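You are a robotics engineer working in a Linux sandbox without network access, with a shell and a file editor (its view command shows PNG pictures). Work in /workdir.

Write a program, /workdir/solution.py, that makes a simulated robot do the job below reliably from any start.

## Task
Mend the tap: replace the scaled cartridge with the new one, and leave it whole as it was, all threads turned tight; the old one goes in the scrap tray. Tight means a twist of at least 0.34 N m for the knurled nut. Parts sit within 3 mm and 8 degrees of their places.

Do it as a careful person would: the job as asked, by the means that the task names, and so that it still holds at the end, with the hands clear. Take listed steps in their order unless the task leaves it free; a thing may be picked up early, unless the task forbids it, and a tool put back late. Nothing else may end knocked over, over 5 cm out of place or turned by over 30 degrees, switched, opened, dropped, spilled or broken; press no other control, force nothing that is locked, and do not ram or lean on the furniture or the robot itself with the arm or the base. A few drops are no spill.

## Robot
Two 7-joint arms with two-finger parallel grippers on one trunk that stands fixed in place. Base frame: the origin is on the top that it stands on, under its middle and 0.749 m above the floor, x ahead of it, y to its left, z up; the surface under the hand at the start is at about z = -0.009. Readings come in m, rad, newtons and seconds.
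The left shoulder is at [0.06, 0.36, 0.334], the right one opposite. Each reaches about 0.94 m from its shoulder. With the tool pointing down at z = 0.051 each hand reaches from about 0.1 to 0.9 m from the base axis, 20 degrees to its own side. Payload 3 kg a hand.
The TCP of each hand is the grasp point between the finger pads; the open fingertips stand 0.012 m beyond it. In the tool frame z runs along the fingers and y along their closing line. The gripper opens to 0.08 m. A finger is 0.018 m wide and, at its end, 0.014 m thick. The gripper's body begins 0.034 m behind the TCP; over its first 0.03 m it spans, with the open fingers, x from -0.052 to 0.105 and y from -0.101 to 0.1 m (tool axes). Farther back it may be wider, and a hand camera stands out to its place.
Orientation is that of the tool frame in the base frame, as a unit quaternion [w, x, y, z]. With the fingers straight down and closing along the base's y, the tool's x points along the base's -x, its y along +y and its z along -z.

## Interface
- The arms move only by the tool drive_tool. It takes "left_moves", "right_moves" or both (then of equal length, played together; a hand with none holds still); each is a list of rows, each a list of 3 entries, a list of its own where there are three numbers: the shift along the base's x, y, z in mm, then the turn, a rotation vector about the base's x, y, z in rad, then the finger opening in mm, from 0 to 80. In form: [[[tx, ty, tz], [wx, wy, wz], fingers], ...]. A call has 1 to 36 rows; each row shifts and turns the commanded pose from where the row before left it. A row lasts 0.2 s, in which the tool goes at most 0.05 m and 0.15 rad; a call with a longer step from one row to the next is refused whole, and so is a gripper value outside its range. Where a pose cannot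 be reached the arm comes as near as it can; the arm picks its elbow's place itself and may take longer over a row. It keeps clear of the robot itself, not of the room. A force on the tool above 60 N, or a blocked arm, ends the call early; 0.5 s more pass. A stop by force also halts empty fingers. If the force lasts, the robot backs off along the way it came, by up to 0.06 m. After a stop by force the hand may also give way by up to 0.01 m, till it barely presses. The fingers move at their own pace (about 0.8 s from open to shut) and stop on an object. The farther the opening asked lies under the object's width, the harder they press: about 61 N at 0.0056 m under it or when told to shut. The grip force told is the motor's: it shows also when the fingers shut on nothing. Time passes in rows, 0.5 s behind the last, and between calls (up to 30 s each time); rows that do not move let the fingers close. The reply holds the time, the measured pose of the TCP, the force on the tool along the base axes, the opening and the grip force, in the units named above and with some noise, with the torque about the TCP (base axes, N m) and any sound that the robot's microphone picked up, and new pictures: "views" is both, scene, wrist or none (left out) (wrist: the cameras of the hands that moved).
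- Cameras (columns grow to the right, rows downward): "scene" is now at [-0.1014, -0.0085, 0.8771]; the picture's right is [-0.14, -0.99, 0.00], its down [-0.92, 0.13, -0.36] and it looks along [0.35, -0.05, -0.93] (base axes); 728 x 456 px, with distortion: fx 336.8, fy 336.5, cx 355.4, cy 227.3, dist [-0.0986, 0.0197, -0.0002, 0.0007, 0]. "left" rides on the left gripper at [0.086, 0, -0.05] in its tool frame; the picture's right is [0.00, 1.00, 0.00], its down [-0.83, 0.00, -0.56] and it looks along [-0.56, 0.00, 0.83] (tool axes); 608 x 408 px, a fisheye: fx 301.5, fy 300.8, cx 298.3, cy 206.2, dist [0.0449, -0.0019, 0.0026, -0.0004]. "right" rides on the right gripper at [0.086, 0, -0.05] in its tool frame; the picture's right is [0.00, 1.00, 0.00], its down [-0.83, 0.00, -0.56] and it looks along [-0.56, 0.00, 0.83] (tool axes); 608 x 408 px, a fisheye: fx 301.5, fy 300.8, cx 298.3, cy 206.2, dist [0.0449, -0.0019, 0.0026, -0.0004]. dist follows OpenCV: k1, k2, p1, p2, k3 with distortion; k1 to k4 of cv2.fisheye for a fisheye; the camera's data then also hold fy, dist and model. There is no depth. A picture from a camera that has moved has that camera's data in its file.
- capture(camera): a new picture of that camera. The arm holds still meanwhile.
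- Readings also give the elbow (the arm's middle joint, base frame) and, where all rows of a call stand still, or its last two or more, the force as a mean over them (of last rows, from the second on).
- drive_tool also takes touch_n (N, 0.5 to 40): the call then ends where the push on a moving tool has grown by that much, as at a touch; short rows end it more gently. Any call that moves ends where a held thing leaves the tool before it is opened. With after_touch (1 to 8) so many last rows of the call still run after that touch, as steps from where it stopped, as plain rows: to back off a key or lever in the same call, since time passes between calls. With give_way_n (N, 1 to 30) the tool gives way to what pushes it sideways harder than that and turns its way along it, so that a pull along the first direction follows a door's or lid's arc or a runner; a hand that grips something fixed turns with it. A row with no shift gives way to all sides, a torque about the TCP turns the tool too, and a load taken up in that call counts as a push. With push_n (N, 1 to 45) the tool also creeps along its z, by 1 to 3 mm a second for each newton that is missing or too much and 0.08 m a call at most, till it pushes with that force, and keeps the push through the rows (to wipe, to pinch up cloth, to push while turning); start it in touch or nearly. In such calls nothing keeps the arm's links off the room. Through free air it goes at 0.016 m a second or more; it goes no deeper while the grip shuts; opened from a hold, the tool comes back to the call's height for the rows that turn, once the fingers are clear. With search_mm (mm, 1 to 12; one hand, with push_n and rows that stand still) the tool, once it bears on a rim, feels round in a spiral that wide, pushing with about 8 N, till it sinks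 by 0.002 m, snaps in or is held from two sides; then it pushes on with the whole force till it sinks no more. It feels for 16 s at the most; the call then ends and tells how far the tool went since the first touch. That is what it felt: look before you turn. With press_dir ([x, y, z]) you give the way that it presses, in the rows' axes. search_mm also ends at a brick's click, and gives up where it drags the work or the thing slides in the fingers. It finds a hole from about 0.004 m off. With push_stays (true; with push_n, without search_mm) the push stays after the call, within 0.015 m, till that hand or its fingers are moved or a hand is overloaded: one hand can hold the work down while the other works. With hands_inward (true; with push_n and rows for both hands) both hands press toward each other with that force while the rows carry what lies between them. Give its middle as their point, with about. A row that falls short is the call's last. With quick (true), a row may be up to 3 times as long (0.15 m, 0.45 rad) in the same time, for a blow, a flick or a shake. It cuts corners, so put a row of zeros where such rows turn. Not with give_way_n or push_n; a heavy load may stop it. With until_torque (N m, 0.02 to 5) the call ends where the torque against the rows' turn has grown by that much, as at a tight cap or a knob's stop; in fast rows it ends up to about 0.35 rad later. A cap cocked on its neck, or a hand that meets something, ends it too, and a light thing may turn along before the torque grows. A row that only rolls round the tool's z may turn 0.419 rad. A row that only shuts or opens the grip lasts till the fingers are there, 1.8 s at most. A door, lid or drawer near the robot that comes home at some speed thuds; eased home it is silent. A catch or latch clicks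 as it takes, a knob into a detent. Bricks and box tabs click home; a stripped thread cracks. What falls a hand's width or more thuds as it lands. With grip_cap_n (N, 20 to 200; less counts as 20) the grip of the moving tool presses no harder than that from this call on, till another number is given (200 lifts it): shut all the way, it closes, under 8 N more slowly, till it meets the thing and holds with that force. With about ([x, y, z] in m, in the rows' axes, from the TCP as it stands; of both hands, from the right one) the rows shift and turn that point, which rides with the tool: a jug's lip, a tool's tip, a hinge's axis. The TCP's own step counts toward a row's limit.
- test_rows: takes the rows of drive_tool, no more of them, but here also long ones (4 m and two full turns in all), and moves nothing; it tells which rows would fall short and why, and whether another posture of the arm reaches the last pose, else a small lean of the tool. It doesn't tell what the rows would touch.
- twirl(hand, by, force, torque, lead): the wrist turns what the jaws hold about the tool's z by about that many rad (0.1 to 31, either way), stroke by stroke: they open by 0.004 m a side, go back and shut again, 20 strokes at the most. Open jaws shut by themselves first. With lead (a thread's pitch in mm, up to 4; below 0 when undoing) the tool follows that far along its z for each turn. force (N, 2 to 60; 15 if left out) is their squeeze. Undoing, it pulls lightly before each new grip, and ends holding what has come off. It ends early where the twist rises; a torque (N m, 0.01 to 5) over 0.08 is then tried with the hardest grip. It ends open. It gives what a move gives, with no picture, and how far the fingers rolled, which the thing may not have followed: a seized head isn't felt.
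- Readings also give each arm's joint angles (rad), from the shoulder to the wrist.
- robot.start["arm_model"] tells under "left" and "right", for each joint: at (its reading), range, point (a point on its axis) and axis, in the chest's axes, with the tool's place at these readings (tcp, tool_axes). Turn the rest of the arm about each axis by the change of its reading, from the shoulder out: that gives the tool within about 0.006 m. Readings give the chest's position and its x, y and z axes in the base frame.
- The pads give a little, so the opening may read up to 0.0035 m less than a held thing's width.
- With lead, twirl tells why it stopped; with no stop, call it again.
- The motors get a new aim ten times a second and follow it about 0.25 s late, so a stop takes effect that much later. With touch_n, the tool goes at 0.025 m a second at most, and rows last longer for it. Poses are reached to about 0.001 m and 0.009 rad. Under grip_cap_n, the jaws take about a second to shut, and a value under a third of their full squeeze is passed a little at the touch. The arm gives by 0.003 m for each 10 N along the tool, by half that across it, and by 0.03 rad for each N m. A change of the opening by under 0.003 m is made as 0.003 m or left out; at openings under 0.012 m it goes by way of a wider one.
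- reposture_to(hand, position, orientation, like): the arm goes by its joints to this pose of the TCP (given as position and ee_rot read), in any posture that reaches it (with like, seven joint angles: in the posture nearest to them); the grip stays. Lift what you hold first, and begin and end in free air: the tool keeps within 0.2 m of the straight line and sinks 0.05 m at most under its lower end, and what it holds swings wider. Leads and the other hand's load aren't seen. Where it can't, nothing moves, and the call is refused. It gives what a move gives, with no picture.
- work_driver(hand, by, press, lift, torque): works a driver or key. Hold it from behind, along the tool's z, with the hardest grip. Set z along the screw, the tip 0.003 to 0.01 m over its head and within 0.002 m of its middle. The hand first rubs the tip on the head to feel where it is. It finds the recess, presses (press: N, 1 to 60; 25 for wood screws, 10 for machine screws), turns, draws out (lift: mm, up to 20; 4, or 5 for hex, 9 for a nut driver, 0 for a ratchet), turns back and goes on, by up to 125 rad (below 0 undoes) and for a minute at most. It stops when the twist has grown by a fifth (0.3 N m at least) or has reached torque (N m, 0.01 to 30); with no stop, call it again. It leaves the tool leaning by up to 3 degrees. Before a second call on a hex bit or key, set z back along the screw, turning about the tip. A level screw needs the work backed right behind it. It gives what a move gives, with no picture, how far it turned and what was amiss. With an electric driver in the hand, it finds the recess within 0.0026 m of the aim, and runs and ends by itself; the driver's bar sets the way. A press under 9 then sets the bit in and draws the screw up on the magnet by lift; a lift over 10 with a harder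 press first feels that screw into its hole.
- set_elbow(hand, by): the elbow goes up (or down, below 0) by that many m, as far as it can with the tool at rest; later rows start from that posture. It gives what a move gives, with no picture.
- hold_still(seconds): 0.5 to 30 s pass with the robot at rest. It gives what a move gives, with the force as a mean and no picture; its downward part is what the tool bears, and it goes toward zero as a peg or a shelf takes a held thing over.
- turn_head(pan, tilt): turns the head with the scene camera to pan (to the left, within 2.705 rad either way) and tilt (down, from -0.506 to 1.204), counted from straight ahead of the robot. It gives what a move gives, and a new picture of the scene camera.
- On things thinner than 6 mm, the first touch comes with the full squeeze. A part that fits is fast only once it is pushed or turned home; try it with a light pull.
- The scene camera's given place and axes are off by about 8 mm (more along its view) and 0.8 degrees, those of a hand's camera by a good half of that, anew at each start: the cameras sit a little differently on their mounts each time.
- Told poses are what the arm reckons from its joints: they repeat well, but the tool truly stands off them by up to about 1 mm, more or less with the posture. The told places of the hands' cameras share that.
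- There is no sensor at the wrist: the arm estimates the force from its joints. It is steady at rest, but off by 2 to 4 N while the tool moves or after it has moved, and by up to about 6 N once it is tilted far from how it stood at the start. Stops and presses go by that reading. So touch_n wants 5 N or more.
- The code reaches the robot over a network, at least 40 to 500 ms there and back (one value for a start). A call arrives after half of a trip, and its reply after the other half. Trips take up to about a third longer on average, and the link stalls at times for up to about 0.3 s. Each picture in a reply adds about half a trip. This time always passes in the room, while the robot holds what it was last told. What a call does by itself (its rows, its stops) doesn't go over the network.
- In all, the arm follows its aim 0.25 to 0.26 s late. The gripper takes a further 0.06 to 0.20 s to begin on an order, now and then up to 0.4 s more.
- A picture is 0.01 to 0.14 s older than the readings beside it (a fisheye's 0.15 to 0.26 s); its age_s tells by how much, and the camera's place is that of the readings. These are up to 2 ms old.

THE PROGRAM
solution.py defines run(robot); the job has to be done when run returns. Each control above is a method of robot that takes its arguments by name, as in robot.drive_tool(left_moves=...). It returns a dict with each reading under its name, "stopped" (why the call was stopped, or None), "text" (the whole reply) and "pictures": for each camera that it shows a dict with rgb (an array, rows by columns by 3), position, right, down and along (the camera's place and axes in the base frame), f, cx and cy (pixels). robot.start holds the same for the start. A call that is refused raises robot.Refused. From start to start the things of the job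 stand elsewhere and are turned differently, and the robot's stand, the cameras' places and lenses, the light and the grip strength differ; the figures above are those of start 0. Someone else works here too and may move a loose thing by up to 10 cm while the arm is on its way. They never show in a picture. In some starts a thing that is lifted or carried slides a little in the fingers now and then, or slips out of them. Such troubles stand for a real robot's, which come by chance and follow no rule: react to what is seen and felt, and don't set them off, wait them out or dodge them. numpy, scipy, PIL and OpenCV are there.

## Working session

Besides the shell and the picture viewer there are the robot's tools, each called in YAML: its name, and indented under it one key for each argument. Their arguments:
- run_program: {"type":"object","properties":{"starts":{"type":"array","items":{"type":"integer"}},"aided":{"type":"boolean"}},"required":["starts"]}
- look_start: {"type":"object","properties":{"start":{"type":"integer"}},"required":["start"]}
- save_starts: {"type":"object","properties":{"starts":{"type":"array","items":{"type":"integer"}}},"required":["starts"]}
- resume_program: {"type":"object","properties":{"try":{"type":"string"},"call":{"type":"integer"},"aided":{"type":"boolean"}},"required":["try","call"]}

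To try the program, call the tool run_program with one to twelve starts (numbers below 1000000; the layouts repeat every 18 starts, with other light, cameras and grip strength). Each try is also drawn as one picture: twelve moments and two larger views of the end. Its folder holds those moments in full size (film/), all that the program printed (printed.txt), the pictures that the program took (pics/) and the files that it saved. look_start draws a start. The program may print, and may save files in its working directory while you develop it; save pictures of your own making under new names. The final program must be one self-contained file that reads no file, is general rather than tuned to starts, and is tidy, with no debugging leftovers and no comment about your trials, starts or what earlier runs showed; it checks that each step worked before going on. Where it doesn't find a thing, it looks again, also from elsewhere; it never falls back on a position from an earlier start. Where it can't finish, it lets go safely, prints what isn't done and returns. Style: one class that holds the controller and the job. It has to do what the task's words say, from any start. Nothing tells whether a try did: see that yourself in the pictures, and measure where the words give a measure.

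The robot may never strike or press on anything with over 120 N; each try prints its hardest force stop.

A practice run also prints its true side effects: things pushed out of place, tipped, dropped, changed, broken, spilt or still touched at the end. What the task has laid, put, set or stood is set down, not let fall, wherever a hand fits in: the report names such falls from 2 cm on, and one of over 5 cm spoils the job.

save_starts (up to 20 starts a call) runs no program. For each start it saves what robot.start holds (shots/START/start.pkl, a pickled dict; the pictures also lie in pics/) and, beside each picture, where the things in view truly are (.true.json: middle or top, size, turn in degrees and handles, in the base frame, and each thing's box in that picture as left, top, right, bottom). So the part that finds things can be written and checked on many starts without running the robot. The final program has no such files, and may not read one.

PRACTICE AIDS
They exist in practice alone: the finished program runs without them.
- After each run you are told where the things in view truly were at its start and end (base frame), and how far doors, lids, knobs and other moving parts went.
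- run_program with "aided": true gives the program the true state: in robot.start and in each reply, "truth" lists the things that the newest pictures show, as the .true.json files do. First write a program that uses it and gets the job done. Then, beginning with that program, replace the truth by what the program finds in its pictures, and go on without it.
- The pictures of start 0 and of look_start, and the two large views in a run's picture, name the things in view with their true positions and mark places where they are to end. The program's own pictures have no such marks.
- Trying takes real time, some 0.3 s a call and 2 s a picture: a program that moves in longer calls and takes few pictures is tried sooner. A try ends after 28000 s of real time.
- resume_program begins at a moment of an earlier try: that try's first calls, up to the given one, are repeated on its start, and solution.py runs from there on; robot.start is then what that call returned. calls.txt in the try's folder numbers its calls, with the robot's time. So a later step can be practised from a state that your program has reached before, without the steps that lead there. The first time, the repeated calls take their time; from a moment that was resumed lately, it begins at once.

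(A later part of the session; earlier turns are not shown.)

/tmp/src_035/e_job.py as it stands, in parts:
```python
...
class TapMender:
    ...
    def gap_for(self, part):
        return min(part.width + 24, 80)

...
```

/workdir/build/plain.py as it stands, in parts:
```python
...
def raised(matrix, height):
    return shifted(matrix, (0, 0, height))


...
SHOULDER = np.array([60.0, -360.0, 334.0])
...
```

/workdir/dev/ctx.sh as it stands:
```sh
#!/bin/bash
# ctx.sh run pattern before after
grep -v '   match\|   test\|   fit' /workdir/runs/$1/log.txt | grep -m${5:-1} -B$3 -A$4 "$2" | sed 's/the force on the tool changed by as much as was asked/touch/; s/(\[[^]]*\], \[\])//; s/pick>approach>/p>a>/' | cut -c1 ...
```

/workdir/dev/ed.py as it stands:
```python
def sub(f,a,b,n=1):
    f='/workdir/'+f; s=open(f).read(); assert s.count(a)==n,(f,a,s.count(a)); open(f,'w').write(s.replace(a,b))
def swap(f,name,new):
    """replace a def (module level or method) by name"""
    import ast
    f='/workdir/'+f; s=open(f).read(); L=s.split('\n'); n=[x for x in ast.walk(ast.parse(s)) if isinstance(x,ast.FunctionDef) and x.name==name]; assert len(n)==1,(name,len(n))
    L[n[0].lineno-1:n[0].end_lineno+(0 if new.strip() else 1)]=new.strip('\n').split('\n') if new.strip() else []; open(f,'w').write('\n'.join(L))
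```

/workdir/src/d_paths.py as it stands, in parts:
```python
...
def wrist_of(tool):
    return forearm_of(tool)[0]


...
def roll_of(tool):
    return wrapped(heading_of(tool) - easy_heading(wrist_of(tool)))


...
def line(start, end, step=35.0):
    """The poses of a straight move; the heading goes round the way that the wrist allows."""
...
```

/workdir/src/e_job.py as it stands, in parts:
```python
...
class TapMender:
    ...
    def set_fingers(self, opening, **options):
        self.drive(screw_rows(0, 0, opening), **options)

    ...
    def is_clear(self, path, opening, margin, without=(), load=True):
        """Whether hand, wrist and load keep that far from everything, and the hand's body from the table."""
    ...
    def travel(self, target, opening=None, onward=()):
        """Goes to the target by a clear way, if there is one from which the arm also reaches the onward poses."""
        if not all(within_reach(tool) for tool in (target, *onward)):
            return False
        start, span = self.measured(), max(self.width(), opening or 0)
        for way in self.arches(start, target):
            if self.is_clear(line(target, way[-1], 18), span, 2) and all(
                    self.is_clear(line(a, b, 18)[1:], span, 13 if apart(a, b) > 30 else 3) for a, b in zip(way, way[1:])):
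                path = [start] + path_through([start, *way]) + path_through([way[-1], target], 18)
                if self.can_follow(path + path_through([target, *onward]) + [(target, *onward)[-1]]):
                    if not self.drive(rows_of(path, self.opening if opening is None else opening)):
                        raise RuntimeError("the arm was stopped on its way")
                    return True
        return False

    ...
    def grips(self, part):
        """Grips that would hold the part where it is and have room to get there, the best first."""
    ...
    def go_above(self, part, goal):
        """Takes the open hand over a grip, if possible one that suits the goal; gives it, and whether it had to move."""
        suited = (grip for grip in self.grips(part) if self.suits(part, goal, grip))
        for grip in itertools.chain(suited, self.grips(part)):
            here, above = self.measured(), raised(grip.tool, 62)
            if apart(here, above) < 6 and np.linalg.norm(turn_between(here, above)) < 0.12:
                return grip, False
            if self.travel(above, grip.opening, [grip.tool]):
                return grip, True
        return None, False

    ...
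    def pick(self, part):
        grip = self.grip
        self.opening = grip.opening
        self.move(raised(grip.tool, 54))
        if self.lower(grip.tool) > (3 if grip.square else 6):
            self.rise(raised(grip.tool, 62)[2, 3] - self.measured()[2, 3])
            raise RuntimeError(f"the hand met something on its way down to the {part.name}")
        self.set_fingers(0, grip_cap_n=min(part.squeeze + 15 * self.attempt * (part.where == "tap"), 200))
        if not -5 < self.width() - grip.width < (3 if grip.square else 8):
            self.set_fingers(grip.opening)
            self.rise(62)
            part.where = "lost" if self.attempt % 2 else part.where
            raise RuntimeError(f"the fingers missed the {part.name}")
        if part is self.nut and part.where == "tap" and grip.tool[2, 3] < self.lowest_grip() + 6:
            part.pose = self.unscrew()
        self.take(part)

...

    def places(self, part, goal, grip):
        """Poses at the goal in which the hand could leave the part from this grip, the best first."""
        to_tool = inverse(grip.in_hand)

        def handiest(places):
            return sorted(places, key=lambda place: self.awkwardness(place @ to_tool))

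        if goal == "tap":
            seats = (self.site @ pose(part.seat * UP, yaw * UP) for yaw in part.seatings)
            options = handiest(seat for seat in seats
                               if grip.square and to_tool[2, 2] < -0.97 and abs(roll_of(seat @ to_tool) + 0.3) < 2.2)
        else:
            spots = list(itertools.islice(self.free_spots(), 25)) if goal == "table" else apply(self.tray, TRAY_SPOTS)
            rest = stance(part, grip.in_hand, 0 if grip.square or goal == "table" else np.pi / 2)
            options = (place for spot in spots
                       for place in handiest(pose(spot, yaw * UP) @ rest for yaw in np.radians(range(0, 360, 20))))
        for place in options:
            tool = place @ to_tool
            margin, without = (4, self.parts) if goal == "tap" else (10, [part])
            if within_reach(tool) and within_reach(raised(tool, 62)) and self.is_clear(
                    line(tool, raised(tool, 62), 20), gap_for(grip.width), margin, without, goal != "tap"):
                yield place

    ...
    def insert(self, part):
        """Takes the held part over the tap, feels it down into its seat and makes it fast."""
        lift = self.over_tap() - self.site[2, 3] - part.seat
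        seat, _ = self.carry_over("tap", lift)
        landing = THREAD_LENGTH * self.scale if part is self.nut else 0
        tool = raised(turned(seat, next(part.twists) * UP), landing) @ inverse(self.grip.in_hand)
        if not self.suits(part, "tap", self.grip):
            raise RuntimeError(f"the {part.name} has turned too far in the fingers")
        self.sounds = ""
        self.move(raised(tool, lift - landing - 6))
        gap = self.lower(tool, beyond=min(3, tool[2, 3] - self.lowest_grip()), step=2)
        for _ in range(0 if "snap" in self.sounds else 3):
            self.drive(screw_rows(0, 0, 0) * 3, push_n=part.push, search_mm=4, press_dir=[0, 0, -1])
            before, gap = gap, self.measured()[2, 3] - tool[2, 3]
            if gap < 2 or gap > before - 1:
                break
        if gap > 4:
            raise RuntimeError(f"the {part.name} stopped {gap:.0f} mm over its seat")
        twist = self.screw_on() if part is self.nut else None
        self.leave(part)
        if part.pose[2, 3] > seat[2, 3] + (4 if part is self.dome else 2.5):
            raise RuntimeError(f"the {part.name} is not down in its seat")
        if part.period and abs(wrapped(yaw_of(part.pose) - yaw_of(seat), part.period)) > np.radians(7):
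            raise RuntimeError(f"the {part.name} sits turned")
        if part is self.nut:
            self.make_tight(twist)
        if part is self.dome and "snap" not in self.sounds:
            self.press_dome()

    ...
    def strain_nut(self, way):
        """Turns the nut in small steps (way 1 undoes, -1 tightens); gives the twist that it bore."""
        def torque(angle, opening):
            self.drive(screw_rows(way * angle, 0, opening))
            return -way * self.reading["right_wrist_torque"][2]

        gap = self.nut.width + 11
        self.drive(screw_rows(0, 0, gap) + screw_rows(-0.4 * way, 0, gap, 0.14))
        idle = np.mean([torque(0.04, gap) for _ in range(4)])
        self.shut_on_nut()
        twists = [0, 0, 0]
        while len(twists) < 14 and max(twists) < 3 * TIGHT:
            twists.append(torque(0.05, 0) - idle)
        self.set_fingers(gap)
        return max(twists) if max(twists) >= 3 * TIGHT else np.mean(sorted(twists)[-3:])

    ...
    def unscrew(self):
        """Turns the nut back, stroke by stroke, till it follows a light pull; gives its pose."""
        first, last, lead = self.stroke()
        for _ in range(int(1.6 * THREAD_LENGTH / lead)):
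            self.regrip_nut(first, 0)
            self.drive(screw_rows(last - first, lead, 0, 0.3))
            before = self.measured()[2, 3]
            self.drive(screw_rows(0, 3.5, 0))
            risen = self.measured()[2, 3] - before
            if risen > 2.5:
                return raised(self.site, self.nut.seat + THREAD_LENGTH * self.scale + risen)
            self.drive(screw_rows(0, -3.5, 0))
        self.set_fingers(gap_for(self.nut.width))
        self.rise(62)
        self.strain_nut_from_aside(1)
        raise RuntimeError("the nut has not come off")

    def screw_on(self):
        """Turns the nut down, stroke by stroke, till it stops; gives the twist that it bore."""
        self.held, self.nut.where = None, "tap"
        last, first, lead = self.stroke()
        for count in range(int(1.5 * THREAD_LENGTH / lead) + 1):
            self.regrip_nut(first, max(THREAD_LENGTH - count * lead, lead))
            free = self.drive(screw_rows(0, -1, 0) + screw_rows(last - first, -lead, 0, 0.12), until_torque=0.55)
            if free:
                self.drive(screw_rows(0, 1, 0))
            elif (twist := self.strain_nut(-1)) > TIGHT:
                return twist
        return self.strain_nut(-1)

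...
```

```bash
cd /workdir && cp -r src /tmp/src_038 && cat > /tmp/e.py <<'E'
exec(open('dev/ed.py').read())
D,J='src/d_paths.py','src/e_job.py'
swap(D,'within_reach','''
def within_reach(tool, spare=10.0):
    span = np.linalg.norm(wrist_of(tool) - SHOULDER)
    return 175 + spare < span < 735 - spare and abs(roll_of(tool)) < 2.75 - spare / 200 and tool[2, 2] < -0.45
''')
swap(D,'screw_rows','''
def screw_rows(angle, rise, opening):
    """Rows that turn the tool about the vertical while it rises."""
    count = 1 + int(abs(angle) / 0.125)
    return [[[0, 0, float(rise / count)], [0, 0, float(angle / count)], float(opening)]] * count
''')
sub(J,'screw_rows(-0.4 * way, 0, gap, 0.14)','screw_rows(-0.4 * way, 0, gap)')
sub(J,'lead, 0, 0.3))','lead, 0))')
sub(J,'-lead, 0, 0.12)','-lead, 0)')
sub(J,'all(within_reach(tool) for tool in (target, *onward))','all(within_reach(tool, 0) for tool in (target, *onward))')
sub(J,'''    def places(self, part, goal, grip):
        """Poses at the goal in which the hand could leave the part from this grip, the best first."""''','''    def places(self, part, goal, grip, spare=10.0):
        """Poses at the goal in which the hand could leave the part from this grip with room to spare, the best first."""''')
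sub(J,'''            options = handiest(seat for seat in seats
                               if grip.square and to_tool[2, 2] < -0.97 and abs(roll_of(seat @ to_tool) + 0.3) < 2.2)''','''            options = handiest(seat for seat in seats if grip.square and to_tool[2, 2] < -0.97
                               and abs(roll_of(seat @ to_tool) + 0.3) < 2.25 - spare / 200)''')
sub(J,'''            margin, without = (4, self.parts) if goal == "tap" else (10, [part])
            if within_reach(tool) and within_reach(raised(tool, 62)) and self.is_clear(
                    line(tool, raised(tool, 62), 20), gap_for(grip.width), margin, without, goal != "tap"):''','''            margin, without = (3, self.parts) if goal == "tap" else (9, [part])
            if within_reach(tool, spare) and within_reach(raised(tool, 62), spare) and self.is_clear(
                    line(tool, raised(tool, 62), 20), gap_for(grip.width), margin + spare / 10, without, goal != "tap"):''')
swap(J,'suits','''
    def suits(self, part, goal, grip, spare=10.0):
        return next(self.places(part, goal, grip, spare), None) is not None
''')
sub(J,'suited = (grip for grip in self.grips(part) if self.suits(part, goal, grip))','suited = (grip for spare in (35, 15) for grip in self.grips(part) if self.suits(part, goal, grip, spare))')
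sub(J,'if not self.suits(part, "tap", self.grip):','if not self.suits(part, "tap", self.grip, 0):')
E
python3 /tmp/e.py; dev/ctx.sh 038_start0 'Trouble\* 486' 0 60
```

```text
Trouble* 486 set_down>carry_over>travel heard: thud
 487.6 set_down>carry_over>travel>let_go>set_fingers [396.3, -528.8, 166.2] h-20.0 l60.1 F[4.6, 2.8, -3.6] Tz0.72 w57.0 
Trouble: the new cartridge slipped out of the fingers
 493.8 straighten_arm>travel [194.7, 40.6, 370.1] h116.4 l0.1 F[1.6, -0.1, -1.1] Tz-0.11 w57.0 
 495.3 straighten_arm>align_arm [195.3, 41.2, 370.2] h116.2 l0.1 F[0.8, -0.3, -0.2] Tz0.06 w57.0 
 501.1 approach>go_above>travel [391.9, -528.1, 115.0] h-20.1 l0.2 F[0.3, 1.2, 1.7] Tz0.07 w33.7 
 501.9 approach>look [391.9, -527.9, 115.1] h-20.0 l0.2 F[0.2, 1.2, 1.6] Tz0.07 w33.7 
   SEE ground v[46] new cartridge 0.02 [401.4, -542.8, 29.1] l0 ('TRUE', [0.469, -0.429, 0.008], 90)
   SEE ground v[46] new cartridge 0.39 [469.7, -428.7, 6.9] l90 ('TRUE', [0.469, -0.429, 0.008], 90)
 515.1 approach>search>lookouts>travel [387.9, -540.5, 253.0] h70.2 l20.4 F[0.3, -0.4, -1.1] Tz-0.19 w79.5 
 515.9 approach>search>lookouts>look [387.8, -540.0, 252.7] h70.0 l20.3 F[0.2, 0.6, -1.4] Tz-0.20 w79.5 
   SEE ground v[47] new cartridge 0.50 [469.0, -428.6, 6.9] l90 ('TRUE', [0.469, -0.429, 0.008], 90)
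   SEE ground v[47] new cartridge 0.03 [510.2, -504.4, 29.1] l0 ('TRUE', [0.469, -0.429, 0.008], 90)
 529.0 approach>go_above>travel [485.6, -415.2, 71.7] h39.9 l31.2 F[3.4, 2.2, -1.3] Tz0.04 w33.7 
 529.8 approach>look [485.5, -415.4, 72.0] h39.9 l31.1 F[3.2, 1.9, -1.4] Tz0.03 w33.7 
   SEE ground v[47, 48] new cartridge 0.46 [469.3, -428.6, 7.0] l90 ('TRUE', [0.469, -0.429, 0.008], 90)
   SEE ground v[48] lever 0.20 [501.3, -495.6, 6.6] l0 ('TRUE', [0.423, -0.401, 0.008], 0)
   SEE ground v[48] dome cover 0.26 [512.9, -494.3, 16.2] l90 ('TRUE', [0.429, -0.256, 0.013], 0)
   SEE ground v[48] stop ring 0.30 [534.8, -501.4, -5.6] l0 ('TRUE', [0.541, -0.4, -0.005], 0)
   SEE ground v[48] knurled nut 0.75 [520.7, -495.1, 3.9] l0 ('TRUE', [0.521, -0.495, 0.004], 0)
 543.2 pick>move [485.7, -414.3, 63.4] h40.5 l31.9 F[2.7, 0.3, -1.1] Tz0.02 w33.7 
 547.5 pick>lower>move [485.4, -414.7, 10.1] h40.6 l31.5 F[1.3, 0.8, -1.5] Tz0.05 w33.7 
 548.7 pick>set_fingers [485.3, -414.8, 10.3] h40.6 l31.5 F[0.6, 0.1, -0.5] Tz0.06 w19.2 
   grip force 60.6
 549.5 pick>look [485.4, -414.8, 10.3] h40.6 l31.5 F[0.9, 0.0, -0.4] Tz0.04 w19.2 
 551.0 pick>set_fingers [485.4, -414.7, 10.2] h40.6 l31.5 F[1.2, 0.8, -1.5] Tz0.07 w33.3 
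 552.8 pick>rise>move [485.4, -414.6, 71.2] h40.5 l31.5 F[1.5, 0.3, -2.7] Tz-0.08 w33.3 
Trouble: the fingers missed the new cartridge
 558.2 straighten_arm>travel [196.3, 39.7, 370.9] h116.5 l0.0 F[1.2, -0.4, 0.1] Tz-0.05 w33.3 
 560.7 straighten_arm>align_arm [196.6, 39.4, 370.6] h116.5 l0.2 F[1.6, -0.4, 0.6] Tz0.09 w33.3 
 566.7 approach>go_above>travel [485.4, -414.0, 72.0] h40.4 l31.4 F[2.0, 0.2, -0.8] Tz0.06 w33.3 
 567.7 approach>look [485.3, -413.9, 72.4] h40.3 l31.3 F[2.1, 0.1, -0.6] Tz0.06 w33.3 
   SEE ground v[50] new cartridge 0.41 [469.5, -428.7, 7.1] l90 ('TRUE', [0.469, -0.429, 0.007], 90)
 573.5 pick>move [485.1, -415.2, 64.0] h40.4 l31.4 F[1.9, -0.6, -1.7] Tz-0.08 w33.3 
 577.9 pick>lower>move [485.7, -415.1, 10.8] h40.3 l31.7 F[3.0, -0.8, 0.4] Tz-0.20 w33.3 
 579.2 pick>set_fingers [485.7, -415.1, 11.1] h40.4 l31.8 F[2.5, -1.3, 1.1] Tz-0.20 w20.0 
   grip force 61.4
 580.0 pick>look [485.7, -415.1, 11.1] h40.4 l31.8 F[2.6, -1.1, 1.1] Tz-0.20 w20.0 
 581.1 pick>set_fingers [485.7, -415.1, 11.0] h40.4 l31.8 F[3.0, -1.0, 0.2] Tz-0.21 w33.7 
 582.9 pick>rise>move [485.8, -414.9, 72.3] h40.3 l31.7 F[1.9, 0.0, -0.7] Tz-0.04 w33.7 
Trouble: the fingers missed the new cartridge
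 586.4 approach>search>lookouts>travel [437.5, -468.3, 252.6] h83.1 l20.1 F[1.9, -0.2, 0.0] Tz-0.11 w79.9 
 587.2 approach>search>lookouts>look [437.9, -468.0, 252.5] h82.8 l20.0 F[2.0, -0.5, 0.0] Tz-0.10 w79.9 
   SEE ground v[52] new cartridge 0.55 [469.2, -429.1, 6.9] l90 ('TRUE', [0.469, -0.429, 0.007], 90)
   SEE ground v[52] new cartridge 0.55 [469.2, -429.0, 6.9] l90 ('TRUE', [0.469, -0.429, 0.007], 90)
 600.2 approach>go_above>travel [485.2, -416.7, 72.5] h38.4 l31.8 F[2.6, 1.0, 0.3] Tz0.02 w33.7 
 601.0 approach>look [485.1, -416.9, 72.9] h38.4 l31.8 F[2.4, 1.0, 0.4] Tz0.02 w33.7 
   SEE ground v[52, 53] new cartridge 0.50 [469.4, -428.9, 7.0] l90 ('TRUE', [0.469, -0.429, 0.007], 90)
 610.4 pick>move [486.6, -415.1, 63.9] h39.0 l31.4 F[2.3, -0.7, -1.2] Tz0.06 w33.7 
 614.9 pick>lower>move [486.1, -415.2, 10.5] h39.0 l31.4 F[2.3, 1.6, 0.2] Tz0.01 w33.7 
 616.3 pick>set_fingers [486.1, -415.2, 10.8] h39.0 l31.4 F[1.9, 1.3, 0.7] Tz0.00 w19.6 
   grip force 60.7
 617.1 pick>look [486.1, -415.2, 10.7] h39.0 l31.4 F[1.8, 1.4, 0.6] Tz0.00 w19.6 
 618.2 pick>set_fingers [486.1, -415.2, 10.7] h39.0 l31.4 F[2.2, 1.4, -0.2] Tz0.00 w33.7 
 620.1 pick>rise>move [485.6, -415.6, 72.8] h39.0 l31.4 F[2.8, -1.5, -2.6] Tz-0.20 w33.7 
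Trouble: the fingers missed the new cartridge
 621.5 approach>look [485.8, -415.6, 72.6] h39.0 l31.4 F[2.6, -1.4, -2.2] Tz-0.19 w33.7 
   SEE ground v[55] new cartridge 0.40 [469.8, -428.6, 7.0] l90 ('TRUE', [0.469, -0.429, 0.007], 90)
 627.2 pick>move [487.3, -414.7, 63.7] h39.0 l31.4 F[2.1, 0.2, -0.4] Tz0.01 w33.7 
 631.5 pick>lower>move [485.4, -414.8, 9.9] h38.9 l31.7 F[1.4, 1.8, 0.9] Tz0.01 w33.7 
 632.5 pick>set_fingers [485.4, -414.8, 10.1] h38.9 l31.7 F[1.3, 1.4, 0.9] Tz-0.01 w19.6 
```

```bash
cd /workdir && sed -i 's/(3 if grip.square else 8):/(3 if grip.square else 15):/' src/e_job.py && grep -h -A14 "DROP ('lever'" runs/03[78]_*/log.txt | grep -c DROP; for r in runs/03[78]_*; do grep -v '   match\|   fit\|   test' $r/log.txt | grep -A12 "DROP ('lever'" | grep 'DROP\|let_go\|SEE' | awk -v r=$r '/DROP/{n=0; printf "\n%s ", r} /let_go/{printf "%s %s %s ", $3,$4,$5} /SEE/{if(n++==0) printf "%s", substr($0,index($0,"(\047TRUE"))}'; done; echo; dev/ctx.sh 038_start1 'DROP' 0 50
```

```text
17

runs/037_start0 [411.0, -339.0, 130.3] 
runs/037_start1 [316.1, 223.8, 66.3] 
runs/037_start11 [316.4, -63.1, 196.5] 
runs/037_start2 [330.6, -94.6, 197.8] 
runs/037_start4 [309.4, 117.1, 192.9] 
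runs/037_start5 [301.8, 173.5, 198.8] 
runs/037_start6 [300.5, 208.0, 199.3] 
runs/038_start0 [411.4, -338.7, 129.6] ('TRUE', [0.389, -0.31, 0.008], 0)
runs/038_start1 [364.9, -78.9, 70.9] ('TRUE', [0.361, 0.004, 0.004], 176)
runs/038_start10 [262.7, 70.8, 194.1] ('TRUE', [0.269, 0.034, 0.166], 7)
runs/038_start11 [330.8, -16.8, 197.9] ('TRUE', [0.237, 0.0, 0.01], 176)
runs/038_start2 [347.0, -122.4, 196.0] ('TRUE', [0.375, -0.208, 0.013], 0)
runs/038_start3 [331.5, 255.9, 197.0] ('TRUE', [0.372, 0.149, 0.017], 90)
runs/038_start4 [310.0, 117.1, 191.0] ('TRUE', [0.255, 0.117, 0.151], 2)
runs/038_start5 [301.5, 174.4, 200.1] ('TRUE', [0.468, 0.315, 0.011], 176)
runs/038_start6 [300.7, 208.8, 198.3] ('TRUE', [0.236, 0.276, 0.016], 0)
runs/038_start7 [348.0, -110.9, 158.5] ('TRUE', [0.412, -0.179, 0.004], 176)
DROP ('lever', 0) 15 of 17
  76.1 set_down>carry_over>travel [364.9, -79.3, 70.7] h99.8 l0.3 F[-0.1, -2.0, 8.8] Tz0.09 w56.4 ([0.618, 0.209, 0.11, 2.67, -0.068, 0.262, -0.951], ['heard: thud'])
Trouble* 76 set_down>carry_over>travel heard: thud
  77.9 set_down>carry_over>travel [364.8, -79.0, 70.6] h100.0 l0.6 F[-0.2, -1.4, 7.9] Tz-0.13 w20.5 
  80.4 set_down>carry_over>travel>let_go>set_fingers [364.9, -78.9, 70.9] h100.0 l0.6 F[-0.7, -0.5, -0.8] Tz-0.03 w66.0 
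Trouble: the lever slipped out of the fingers
  81.6 approach>look [364.9, -78.9, 70.9] h100.0 l0.6 F[-0.9, -0.7, -0.7] Tz-0.03 w66.0 
   SEE ground v[8] lever 0.15 [366.2, -65.3, 8.9] l0 ('TRUE', [0.361, 0.004, 0.004], 176)
   SEE ground v[8] lever 0.52 [362.1, -31.3, 4.6] l176 ('TRUE', [0.361, 0.004, 0.004], 176)
  92.4 approach>go_above>travel [361.7, -32.0, 71.5] h-60.3 l43.5 F[-0.9, -0.7, -1.8] Tz-0.16 w66.0 
  93.4 approach>look [361.4, -31.6, 71.3] h-60.2 l43.3 F[-0.7, -0.8, -1.1] Tz-0.09 w66.0 
   SEE ground v[8, 9] lever 0.59 [361.8, -29.9, 3.6] l176 ('TRUE', [0.361, 0.004, 0.004], 176)
  96.9 pick>move [361.2, -30.8, 65.2] h-60.2 l43.4 F[-0.6, -1.2, -0.3] Tz0.16 w66.0 
 101.3 pick>lower>move [362.0, -30.7, 11.6] h-60.3 l42.9 F[-0.6, -0.6, -0.5] Tz-0.07 w66.0 
 103.2 pick>set_fingers [362.0, -30.8, 11.7] h-60.3 l42.9 F[-0.8, -0.4, -0.7] Tz-0.07 w42.2 
   grip force 50.5
 104.2 pick>look [362.0, -30.8, 11.7] h-60.3 l42.8 F[-1.0, -0.8, 0.0] Tz-0.06 w42.2 
 106.1 pick>take>rise>move [361.8, -30.7, 28.0] h-60.3 l42.9 F[-1.9, 0.0, -3.4] Tz0.10 w42.2 
 107.4 lift_clear>rise>move [361.6, -30.9, 42.1] h-60.3 l42.9 F[-0.8, 0.0, -2.4] Tz-0.10 w42.2 
 116.7 set_down>carry_over>travel [364.8, -77.2, 130.7] h95.0 l57.5 F[-1.0, 0.2, 0.2] Tz-0.06 w41.9 
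 117.7 set_down>carry_over>travel [365.2, -79.6, 130.8] h100.0 l60.4 F[-3.0, -0.3, -0.4] Tz-0.25 w41.9 
 118.7 set_down>carry_over>look [365.1, -79.4, 130.9] h99.9 l60.2 F[-2.9, -0.2, -0.6] Tz-0.19 w41.9 
   GRIP lever moved [-0. -0.  0.] turned [-0.  0. -0.]
 120.7 set_down>travel [363.8, -79.4, 122.5] h100.1 l60.2 F[-1.3, -1.2, -0.3] Tz-0.22 w41.9 
 124.1 set_down>lower>move [364.0, -79.2, 86.3] h100.2 l60.3 F[-2.0, -0.5, 0.5] Tz-0.09 w41.9 
 128.0 set_down>lower>move [363.6, -79.6, 69.3] h99.8 l59.9 F[-1.2, -0.7, -0.1] Tz-0.05 w41.9 ['stopped in row 16 : touch']
 129.2 set_down>leave>let_go>set_fingers [363.6, -79.6, 69.2] h99.6 l60.0 F[-1.5, -0.8, -1.6] Tz-0.04 w66.0 
 130.2 set_down>leave>look [363.6, -79.7, 69.2] h99.6 l60.0 F[-1.7, -0.6, -1.4] Tz-0.06 w66.0 
   SEE ground v[12] lever 0.23 [339.3, -48.4, 9.1] l0 ('TRUE', [0.288, -0.144, 0.008], 90)
 133.8 set_down>leave>rise>move [364.0, -79.6, 130.3] h99.7 l59.8 F[-1.3, 0.5, -1.1] Tz-0.04 w66.0 
 134.8 set_down>leave>look [364.1, -79.5, 130.1] h99.6 l60.0 F[-1.2, 0.5, -1.1] Tz-0.03 w66.0 
   SEE ground v[13] lever 0.18 [345.3, -58.1, 8.8] l0 ('TRUE', [0.288, -0.144, 0.008], 90)
Trouble: the lever is not where it was let go
 147.1 approach>go_above>travel [361.9, -71.7, 71.1] h-42.7 l0.4 F[-0.2, -1.0, 0.6] Tz0.04 w66.0 
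 148.1 approach>look [361.6, -71.7, 71.3] h-42.6 l0.5 F[-0.1, -1.2, 0.3] Tz0.05 w66.0 
   SEE ground v[14] lever 0.08 [365.8, -90.0, 8.9] l0 ('TRUE', [0.288, -0.144, 0.008], 90)
   SEE ground v[14] lever 0.38 [298.4, -173.4, 8.8] l0 ('TRUE', [0.288, -0.144, 0.008], 90)
 158.9 approach>search>lookouts>travel [373.6, -81.7, 252.5] h140.6 l20.1 F[-1.2, -2.7, -0.2] Tz0.12 w79.9 
 159.9 approach>search>lookouts>look [373.8, -81.9, 252.2] h140.5 l20.0 F[-1.7, -2.5, -0.2] Tz0.23 w79.9 
   SEE ground v[15] lever 0.37 [264.2, -141.4, 8.8] l0 ('TRUE', [0.288, -0.144, 0.008], 90)
 165.2 approach>go_above>travel [263.9, -141.1, 70.9] h115.7 l0.3 F[-0.5, -1.9, 0.3] Tz0.11 w66.0 
 166.2 approach>look [264.0, -141.1, 70.7] h115.7 l0.2 F[-1.2, -2.2, 1.0] Tz0.22 w66.0 
   SEE ground v[15, 16] lever 0.00 [253.8, -155.2, 8.8] l0 ('TRUE', [0.288, -0.144, 0.008], 90)
   SEE ground v[16] lever 0.27 [274.4, -145.7, 8.8] l0 ('TRUE', [0.288, -0.144, 0.008], 90)
 175.9 approach>search>lookouts>travel [253.2, -150.8, 252.8] h40.5 l20.1 F[-0.1, -2.3, -1.7] Tz-0.16 w79.9 
 176.9 approach>search>lookouts>look [253.0, -150.8, 252.8] h40.5 l20.0 F[0.1, -1.2, -1.6] Tz-0.06 w79.9 
   SEE ground v[17] lever 0.22 [271.2, -150.1, 8.9] l0 ('TRUE', [0.288, -0.144, 0.008], 90)
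 182.3 approach>search>lookouts>travel [277.0, -149.7, 252.8] h143.9 l20.1 F[0.3, -1.8, 1.3] Tz0.08 w79.9 
 183.2 approach>search>lookouts>look [276.7, -149.8, 252.5] h143.6 l20.1 F[-0.2, -2.5, 0.8] Tz0.11 w79.9 
   SEE ground v[18] lever 0.28 [270.7, -151.2, 8.9] l0 ('TRUE', [0.288, -0.144, 0.008], 90)
 188.2 approach>search>lookouts>travel [171.9, -112.3, 253.8] h58.4 l20.0 F[-0.5, -2.6, 0.3] Tz0.10 w79.9 
```

```bash
cd /workdir && ./mk
```

```text
1561 build/plain.py
```

run_program:
  starts: [36,37,38,39,40,41,42,43,44,45,46,47]
  aided: true

```text
start 36: the program ran to its end; ended at 1070 s after 454 calls; force stops 0; side effects: none; picture: runs/039_start36/film.png
truly, at the start (base frame, m): new cartridge middle [0.149, 0.172, 0.029], turned -23.0 degrees; tap lever middle [0.199, 0.005, 0.146], turned -85.0 degrees; dome cover middle [0.195, 0.039, 0.106], turned -85.0 degrees; scrap top [0.284, -0.26, -0.005], turned -102.0 degrees; mixer tap leaflet middle [0.381, 0.116, 0.132], turned -81.0 degrees
truly, at the end (base frame, m): new cartridge middle [0.196, 0.039, 0.111], turned -86.0 degrees; scald stop ring middle [0.195, 0.038, 0.117], turned -93.0 degrees; knurled nut middle [0.195, 0.039, 0.099], turned 107.0 degrees; dome cover middle [0.524, -0.4, 0.013], turned -160.0 degrees; scaled cartridge middle [0.286, -0.254, 0.033], turned -120.0 degrees; scrap top [0.284, -0.26, -0.005], turned -102.0 degrees; mixer tap leaflet middle [0.381, 0.116, 0.132], turned -81.0 degrees
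The nut bears 1.21 N m
Trouble: the fingers missed the dome cover
Not done: press the dome cover on
cpu 86 s, pictures 87

start 37: the program ran to its end; ended at 672 s after 317 calls; force stops 0; side effects: none; picture: runs/039_start37/film.png
truly, at the start (base frame, m): new cartridge middle [0.193, 0.189, 0.029], turned 167.0 degrees; tap lever middle [0.263, 0.049, 0.147], turned -99.0 degrees; dome cover middle [0.269, 0.082, 0.106], turned -99.0 degrees; scrap top [0.203, -0.19, -0.005], turned -98.0 degrees; mixer tap leaflet middle [0.597, 0.141, 0.121], turned -86.0 degrees
truly, at the end (base frame, m): new cartridge middle [0.268, 0.083, 0.111], turned -99.0 degrees; tap lever middle [0.263, 0.049, 0.147], turned -99.0 degrees; dome cover middle [0.269, 0.082, 0.106], turned -100.0 degrees; scaled cartridge middle [0.218, -0.186, 0.033], turned -120.0 degrees; scrap top [0.203, -0.19, -0.005], turned -98.0 degrees; mixer tap leaflet middle [0.597, 0.141, 0.121], turned -86.0 degrees; scrap tray middle [0.203, -0.19, 0.004], turned -98.0 degrees
The nut bears 0.95 N m
cpu 44 s, pictures 61

start 38: the program ran to its end; ended at 1007 s after 372 calls; force stops 1, the hardest at 60 N; side effects: none; picture: runs/039_start38/film.png
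truly, at the start (base frame, m): new cartridge middle [0.249, 0.232, 0.036], turned 142.0 degrees; tap lever middle [0.236, 0.026, 0.165], turned -82.0 degrees; dome cover middle [0.231, 0.063, 0.12], turned -82.0 degrees; scrap top [0.221, -0.162, -0.002], turned -111.0 degrees; mixer tap leaflet middle [0.507, 0.044, 0.135], turned -73.0 degrees
truly, at the end (base frame, m): new cartridge middle [0.23, 0.063, 0.126], turned 100.0 degrees; tap lever middle [0.237, 0.027, 0.165], turned -80.0 degrees; dome cover middle [0.231, 0.063, 0.12], turned -89.0 degrees; scaled cartridge middle [0.214, -0.156, 0.04], turned -40.0 degrees; scrap top [0.221, -0.162, -0.002], turned -111.0 degrees; mixer tap leaflet middle [0.507, 0.044, 0.135], turned -73.0 degrees; scrap tray middle [0.221, -0.162, 0.008], turned -111.0 degrees
Trouble: the new cartridge stopped 9 mm over its seat
Trouble* 498 insert stopped in row 3 : the force on the tool passed its limit at 60 N (the readings are from a
Trouble: the new cartridge stopped 8 mm over its seat
Trouble: the new cartridge needs another grip
The nut bears 1.18 N m
cpu 66 s, pictures 68

start 39: the program ran to its end; ended at 826 s after 362 calls; force stops 0; side effects: none; picture: runs/039_start39/film.png
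truly, at the start (base frame, m): new cartridge middle [0.172, 0.089, 0.038], turned -75.0 degrees; tap lever middle [0.26, 0.081, 0.158], turned -105.0 degrees; dome cover middle [0.269, 0.115, 0.116], turned -105.0 degrees; scrap top [0.159, -0.18, 0.002], turned -127.0 degrees; mixer tap leaflet middle [0.492, 0.125, 0.14], turned -107.0 degrees
truly, at the end (base frame, m): new cartridge middle [0.268, 0.114, 0.122], turned 76.0 degrees; tap lever middle [0.26, 0.081, 0.158], turned -104.0 degrees; dome cover middle [0.269, 0.115, 0.116], turned -110.0 degrees; scaled cartridge middle [0.16, -0.176, 0.042], turned -80.0 degrees; scrap top [0.159, -0.18, 0.002], turned -127.0 degrees; mixer tap leaflet middle [0.492, 0.125, 0.14], turned -107.0 degrees
Trouble: the lever slipped out of the fingers
Trouble* 132 set_down>carry_over>travel heard: thud
Trouble: the dome cover slipped out of the fingers
Trouble: the fingers missed the stop ring
Trouble: the knurled nut slipped out of the fingers
The nut bears 1.11 N m
cpu 71 s, pictures 68

start 40: the program ran to its end; ended at 763 s after 335 calls; force stops 0; side effects: none; picture: runs/039_start40/film.png
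truly, at the start (base frame, m): new cartridge middle [0.085, 0.171, 0.032], turned 148.0 degrees; tap lever middle [0.255, 0.117, 0.151], turned -82.0 degrees; dome cover middle [0.25, 0.151, 0.11], turned -82.0 degrees; scrap top [0.17, -0.088, -0.004], turned -115.0 degrees; mixer tap leaflet middle [0.545, 0.267, 0.126], turned -64.0 degrees
truly, at the end (base frame, m): new cartridge middle [0.25, 0.151, 0.115], turned 100.0 degrees; tap lever middle [0.256, 0.117, 0.151], turned -80.0 degrees; dome cover middle [0.25, 0.151, 0.11], turned -82.0 degrees; scaled cartridge middle [0.168, -0.087, 0.035], turned -80.0 degrees; scrap top [0.17, -0.087, -0.004], turned -115.0 degrees; mixer tap leaflet middle [0.545, 0.267, 0.126], turned -64.0 degrees; scrap tray middle [0.17, -0.087, 0.006], turned -115.0 degrees
The nut bears 1.20 N m
cpu 48 s, pictures 60

start 41: the program ran to its end; ended at 680 s after 313 calls; force stops 0; side effects: none; picture: runs/039_start41/film.png
truly, at the start (base frame, m): new cartridge middle [0.242, 0.225, 0.038], turned -68.0 degrees; tap lever middle [0.255, 0.058, 0.161], turned -88.0 degrees; dome cover middle [0.253, 0.093, 0.118], turned -88.0 degrees; scrap top [0.265, -0.113, 0.001], turned -92.0 degrees; mixer tap leaflet middle [0.547, -0.026, 0.126], turned -74.0 degrees; scrap tray middle [0.265, -0.113, 0.011], turned -92.0 degrees
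truly, at the end (base frame, m): new cartridge middle [0.253, 0.093, 0.124], turned -85.0 degrees; tap lever middle [0.256, 0.058, 0.161], turned -85.0 degrees; dome cover middle [0.253, 0.093, 0.118], turned -89.0 degrees; scaled cartridge middle [0.259, -0.109, 0.042], turned -100.0 degrees; scrap top [0.265, -0.113, 0.001], turned -92.0 degrees; scrap tray middle [0.265, -0.113, 0.011], turned -92.0 degrees; mixer tap leaflet middle [0.547, -0.026, 0.126], turned -74.0 degrees
The nut bears 1.10 N m
cpu 49 s, pictures 62

start 42: the program ran to its end; ended at 910 s after 402 calls; force stops 0; side effects: none; picture: runs/039_start42/film.png
truly, at the start (base frame, m): new cartridge middle [0.105, 0.221, 0.037], turned -12.0 degrees; tap lever middle [0.247, 0.014, 0.154], turned -85.0 degrees; dome cover middle [0.244, 0.048, 0.113], turned -85.0 degrees; scrap top [0.359, -0.157, 0.003], turned -101.0 degrees; mixer tap leaflet middle [0.531, -0.01, 0.138], turned -84.0 degrees; scrap tray middle [0.359, -0.157, 0.013], turned -101.0 degrees
truly, at the end (base frame, m): tap lever middle [0.247, 0.015, 0.154], turned -84.0 degrees; dome cover middle [0.244, 0.048, 0.113], turned -91.0 degrees; scaled cartridge middle [0.352, -0.156, 0.041], turned -120.0 degrees; scrap top [0.359, -0.157, 0.003], turned -101.0 degrees; mixer tap leaflet middle [0.531, -0.01, 0.138], turned -84.0 degrees; scrap tray middle [0.359, -0.157, 0.013], turned -101.0 degrees
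Trouble: the new cartridge needs another grip
The nut bears 1.10 N m
cpu 80 s, pictures 64

start 43: the program ran to its end; ended at 791 s after 354 calls; force stops 1, the hardest at 67 N; side effects: none; picture: runs/039_start43/film.png
truly, at the start (base frame, m): new cartridge middle [0.324, 0.289, 0.03], turned -94.0 degrees; tap lever middle [0.254, 0.043, 0.153], turned -92.0 degrees; dome cover middle [0.255, 0.078, 0.111], turned -92.0 degrees; scrap top [0.167, -0.11, -0.006], turned -122.0 degrees; mixer tap leaflet middle [0.529, 0.001, 0.124], turned -82.0 degrees
truly, at the end (base frame, m): new cartridge middle [0.255, 0.078, 0.116], turned -91.0 degrees; tap lever middle [0.255, 0.043, 0.153], turned -91.0 degrees; dome cover middle [0.255, 0.078, 0.111], turned -93.0 degrees; scaled cartridge middle [0.164, -0.104, 0.034], turned -80.0 degrees; scrap top [0.168, -0.11, -0.006], turned -122.0 degrees; mixer tap leaflet middle [0.529, 0.001, 0.124], turned -82.0 degrees; scrap tray middle [0.168, -0.11, 0.003], turned -122.0 degrees
The nut bears 1.05 N m
Trouble* 692 insert>press_dome>rise>move stopped in row 2 : the force on the tool passed its limit at 67 N (th
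Trouble: the hand was stopped on its way up
cpu 55 s, pictures 66

start 44: the program ran to its end; ended at 674 s after 306 calls; force stops 1, the hardest at 60 N; side effects: none; picture: runs/039_start44/film.png
truly, at the start (base frame, m): new cartridge middle [0.112, 0.085, 0.037], turned 61.0 degrees; tap lever middle [0.236, -0.027, 0.161], turned -105.0 degrees; dome cover middle [0.245, 0.008, 0.118], turned -105.0 degrees; scrap top [0.087, -0.159, 0.0], turned -76.0 degrees; mixer tap leaflet middle [0.495, -0.163, 0.122], turned -109.0 degrees
truly, at the end (base frame, m): tap lever middle [0.237, -0.027, 0.161], turned -102.0 degrees; dome cover middle [0.245, 0.008, 0.118], turned -106.0 degrees; scaled cartridge middle [0.084, -0.156, 0.041], turned -80.0 degrees; scrap top [0.087, -0.159, 0.0], turned -76.0 degrees; mixer tap leaflet middle [0.495, -0.163, 0.122], turned -109.0 degrees; scrap tray middle [0.087, -0.159, 0.01], turned -76.0 degrees
Trouble* 338 set_down>lower>move stopped in row 12 : the force on the tool passed its limit at 60 N (the readi
The nut bears 1.12 N m
cpu 48 s, pictures 60

start 45: the program ran to its end; ended at 901 s after 378 calls; force stops 0; side effects: none; picture: runs/039_start45/film.png
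truly, at the start (base frame, m): new cartridge middle [0.27, 0.258, 0.035], turned 139.0 degrees; tap lever middle [0.253, 0.091, 0.155], turned -87.0 degrees; dome cover middle [0.252, 0.126, 0.114], turned -87.0 degrees; scrap top [0.233, -0.179, -0.001], turned -102.0 degrees; mixer tap leaflet middle [0.475, 0.131, 0.133], turned -94.0 degrees
truly, at the end (base frame, m): new cartridge middle [0.252, 0.126, 0.119], turned 95.0 degrees; tap lever middle [0.255, 0.092, 0.155], turned -85.0 degrees; dome cover middle [0.252, 0.126, 0.114], turned -88.0 degrees; scaled cartridge middle [0.233, -0.175, 0.039], turned -40.0 degrees; scrap top [0.233, -0.179, -0.001], turned -102.0 degrees; mixer tap leaflet middle [0.475, 0.131, 0.133], turned -94.0 degrees
Trouble: the new cartridge stopped 7 mm over its seat
Trouble: the new cartridge stopped 8 mm over its seat
Trouble: the new cartridge needs another grip
The nut bears 0.82 N m
cpu 71 s, pictures 71

start 46: the program ran to its end; ended at 817 s after 356 calls; force stops 0; side effects: none; picture: runs/039_start46/film.png
truly, at the start (base frame, m): new cartridge middle [0.28, 0.182, 0.036], turned 8.0 degrees; tap lever middle [0.269, 0.036, 0.158], turned -80.0 degrees; dome cover middle [0.263, 0.071, 0.116], turned -80.0 degrees; scrap top [0.25, -0.212, 0.0], turned -51.0 degrees; mixer tap leaflet middle [0.616, -0.025, 0.132], turned -64.0 degrees
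truly, at the end (base frame, m): new cartridge middle [0.263, 0.071, 0.122], turned -81.0 degrees; tap lever middle [0.268, 0.036, 0.158], turned -81.0 degrees; dome cover middle [0.263, 0.071, 0.116], turned -85.0 degrees; scaled cartridge middle [0.247, -0.203, 0.04], turned -20.0 degrees; scrap top [0.251, -0.213, 0.0], turned -51.0 degrees; scrap tray middle [0.251, -0.213, 0.009], turned -51.0 degrees; mixer tap leaflet middle [0.616, -0.025, 0.132], turned -64.0 degrees
Trouble: the lever slipped out of the fingers
Trouble: the dome cover slipped out of the fingers
The nut bears 1.13 N m
cpu 57 s, pictures 66

start 47: the program ran to its end; ended at 708 s after 313 calls; force stops 0; side effects: none; picture: runs/039_start47/film.png
truly, at the start (base frame, m): new cartridge middle [0.318, 0.234, 0.036], turned 9.0 degrees; tap lever middle [0.232, 0.086, 0.155], turned -86.0 degrees; dome cover middle [0.23, 0.12, 0.114], turned -86.0 degrees; scrap top [0.209, -0.193, 0.001], turned -105.0 degrees; mixer tap leaflet middle [0.492, 0.173, 0.131], turned -86.0 degrees
truly, at the end (base frame, m): new cartridge middle [0.23, 0.12, 0.119], turned 95.0 degrees; tap lever middle [0.233, 0.086, 0.155], turned -85.0 degrees; dome cover middle [0.23, 0.12, 0.114], turned -88.0 degrees; scaled cartridge middle [0.208, -0.192, 0.04], turned -100.0 degrees; scrap top [0.209, -0.193, 0.001], turned -105.0 degrees; mixer tap leaflet middle [0.492, 0.173, 0.131], turned -86.0 degrees
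The nut bears 1.07 N m
cpu 46 s, pictures 60
```

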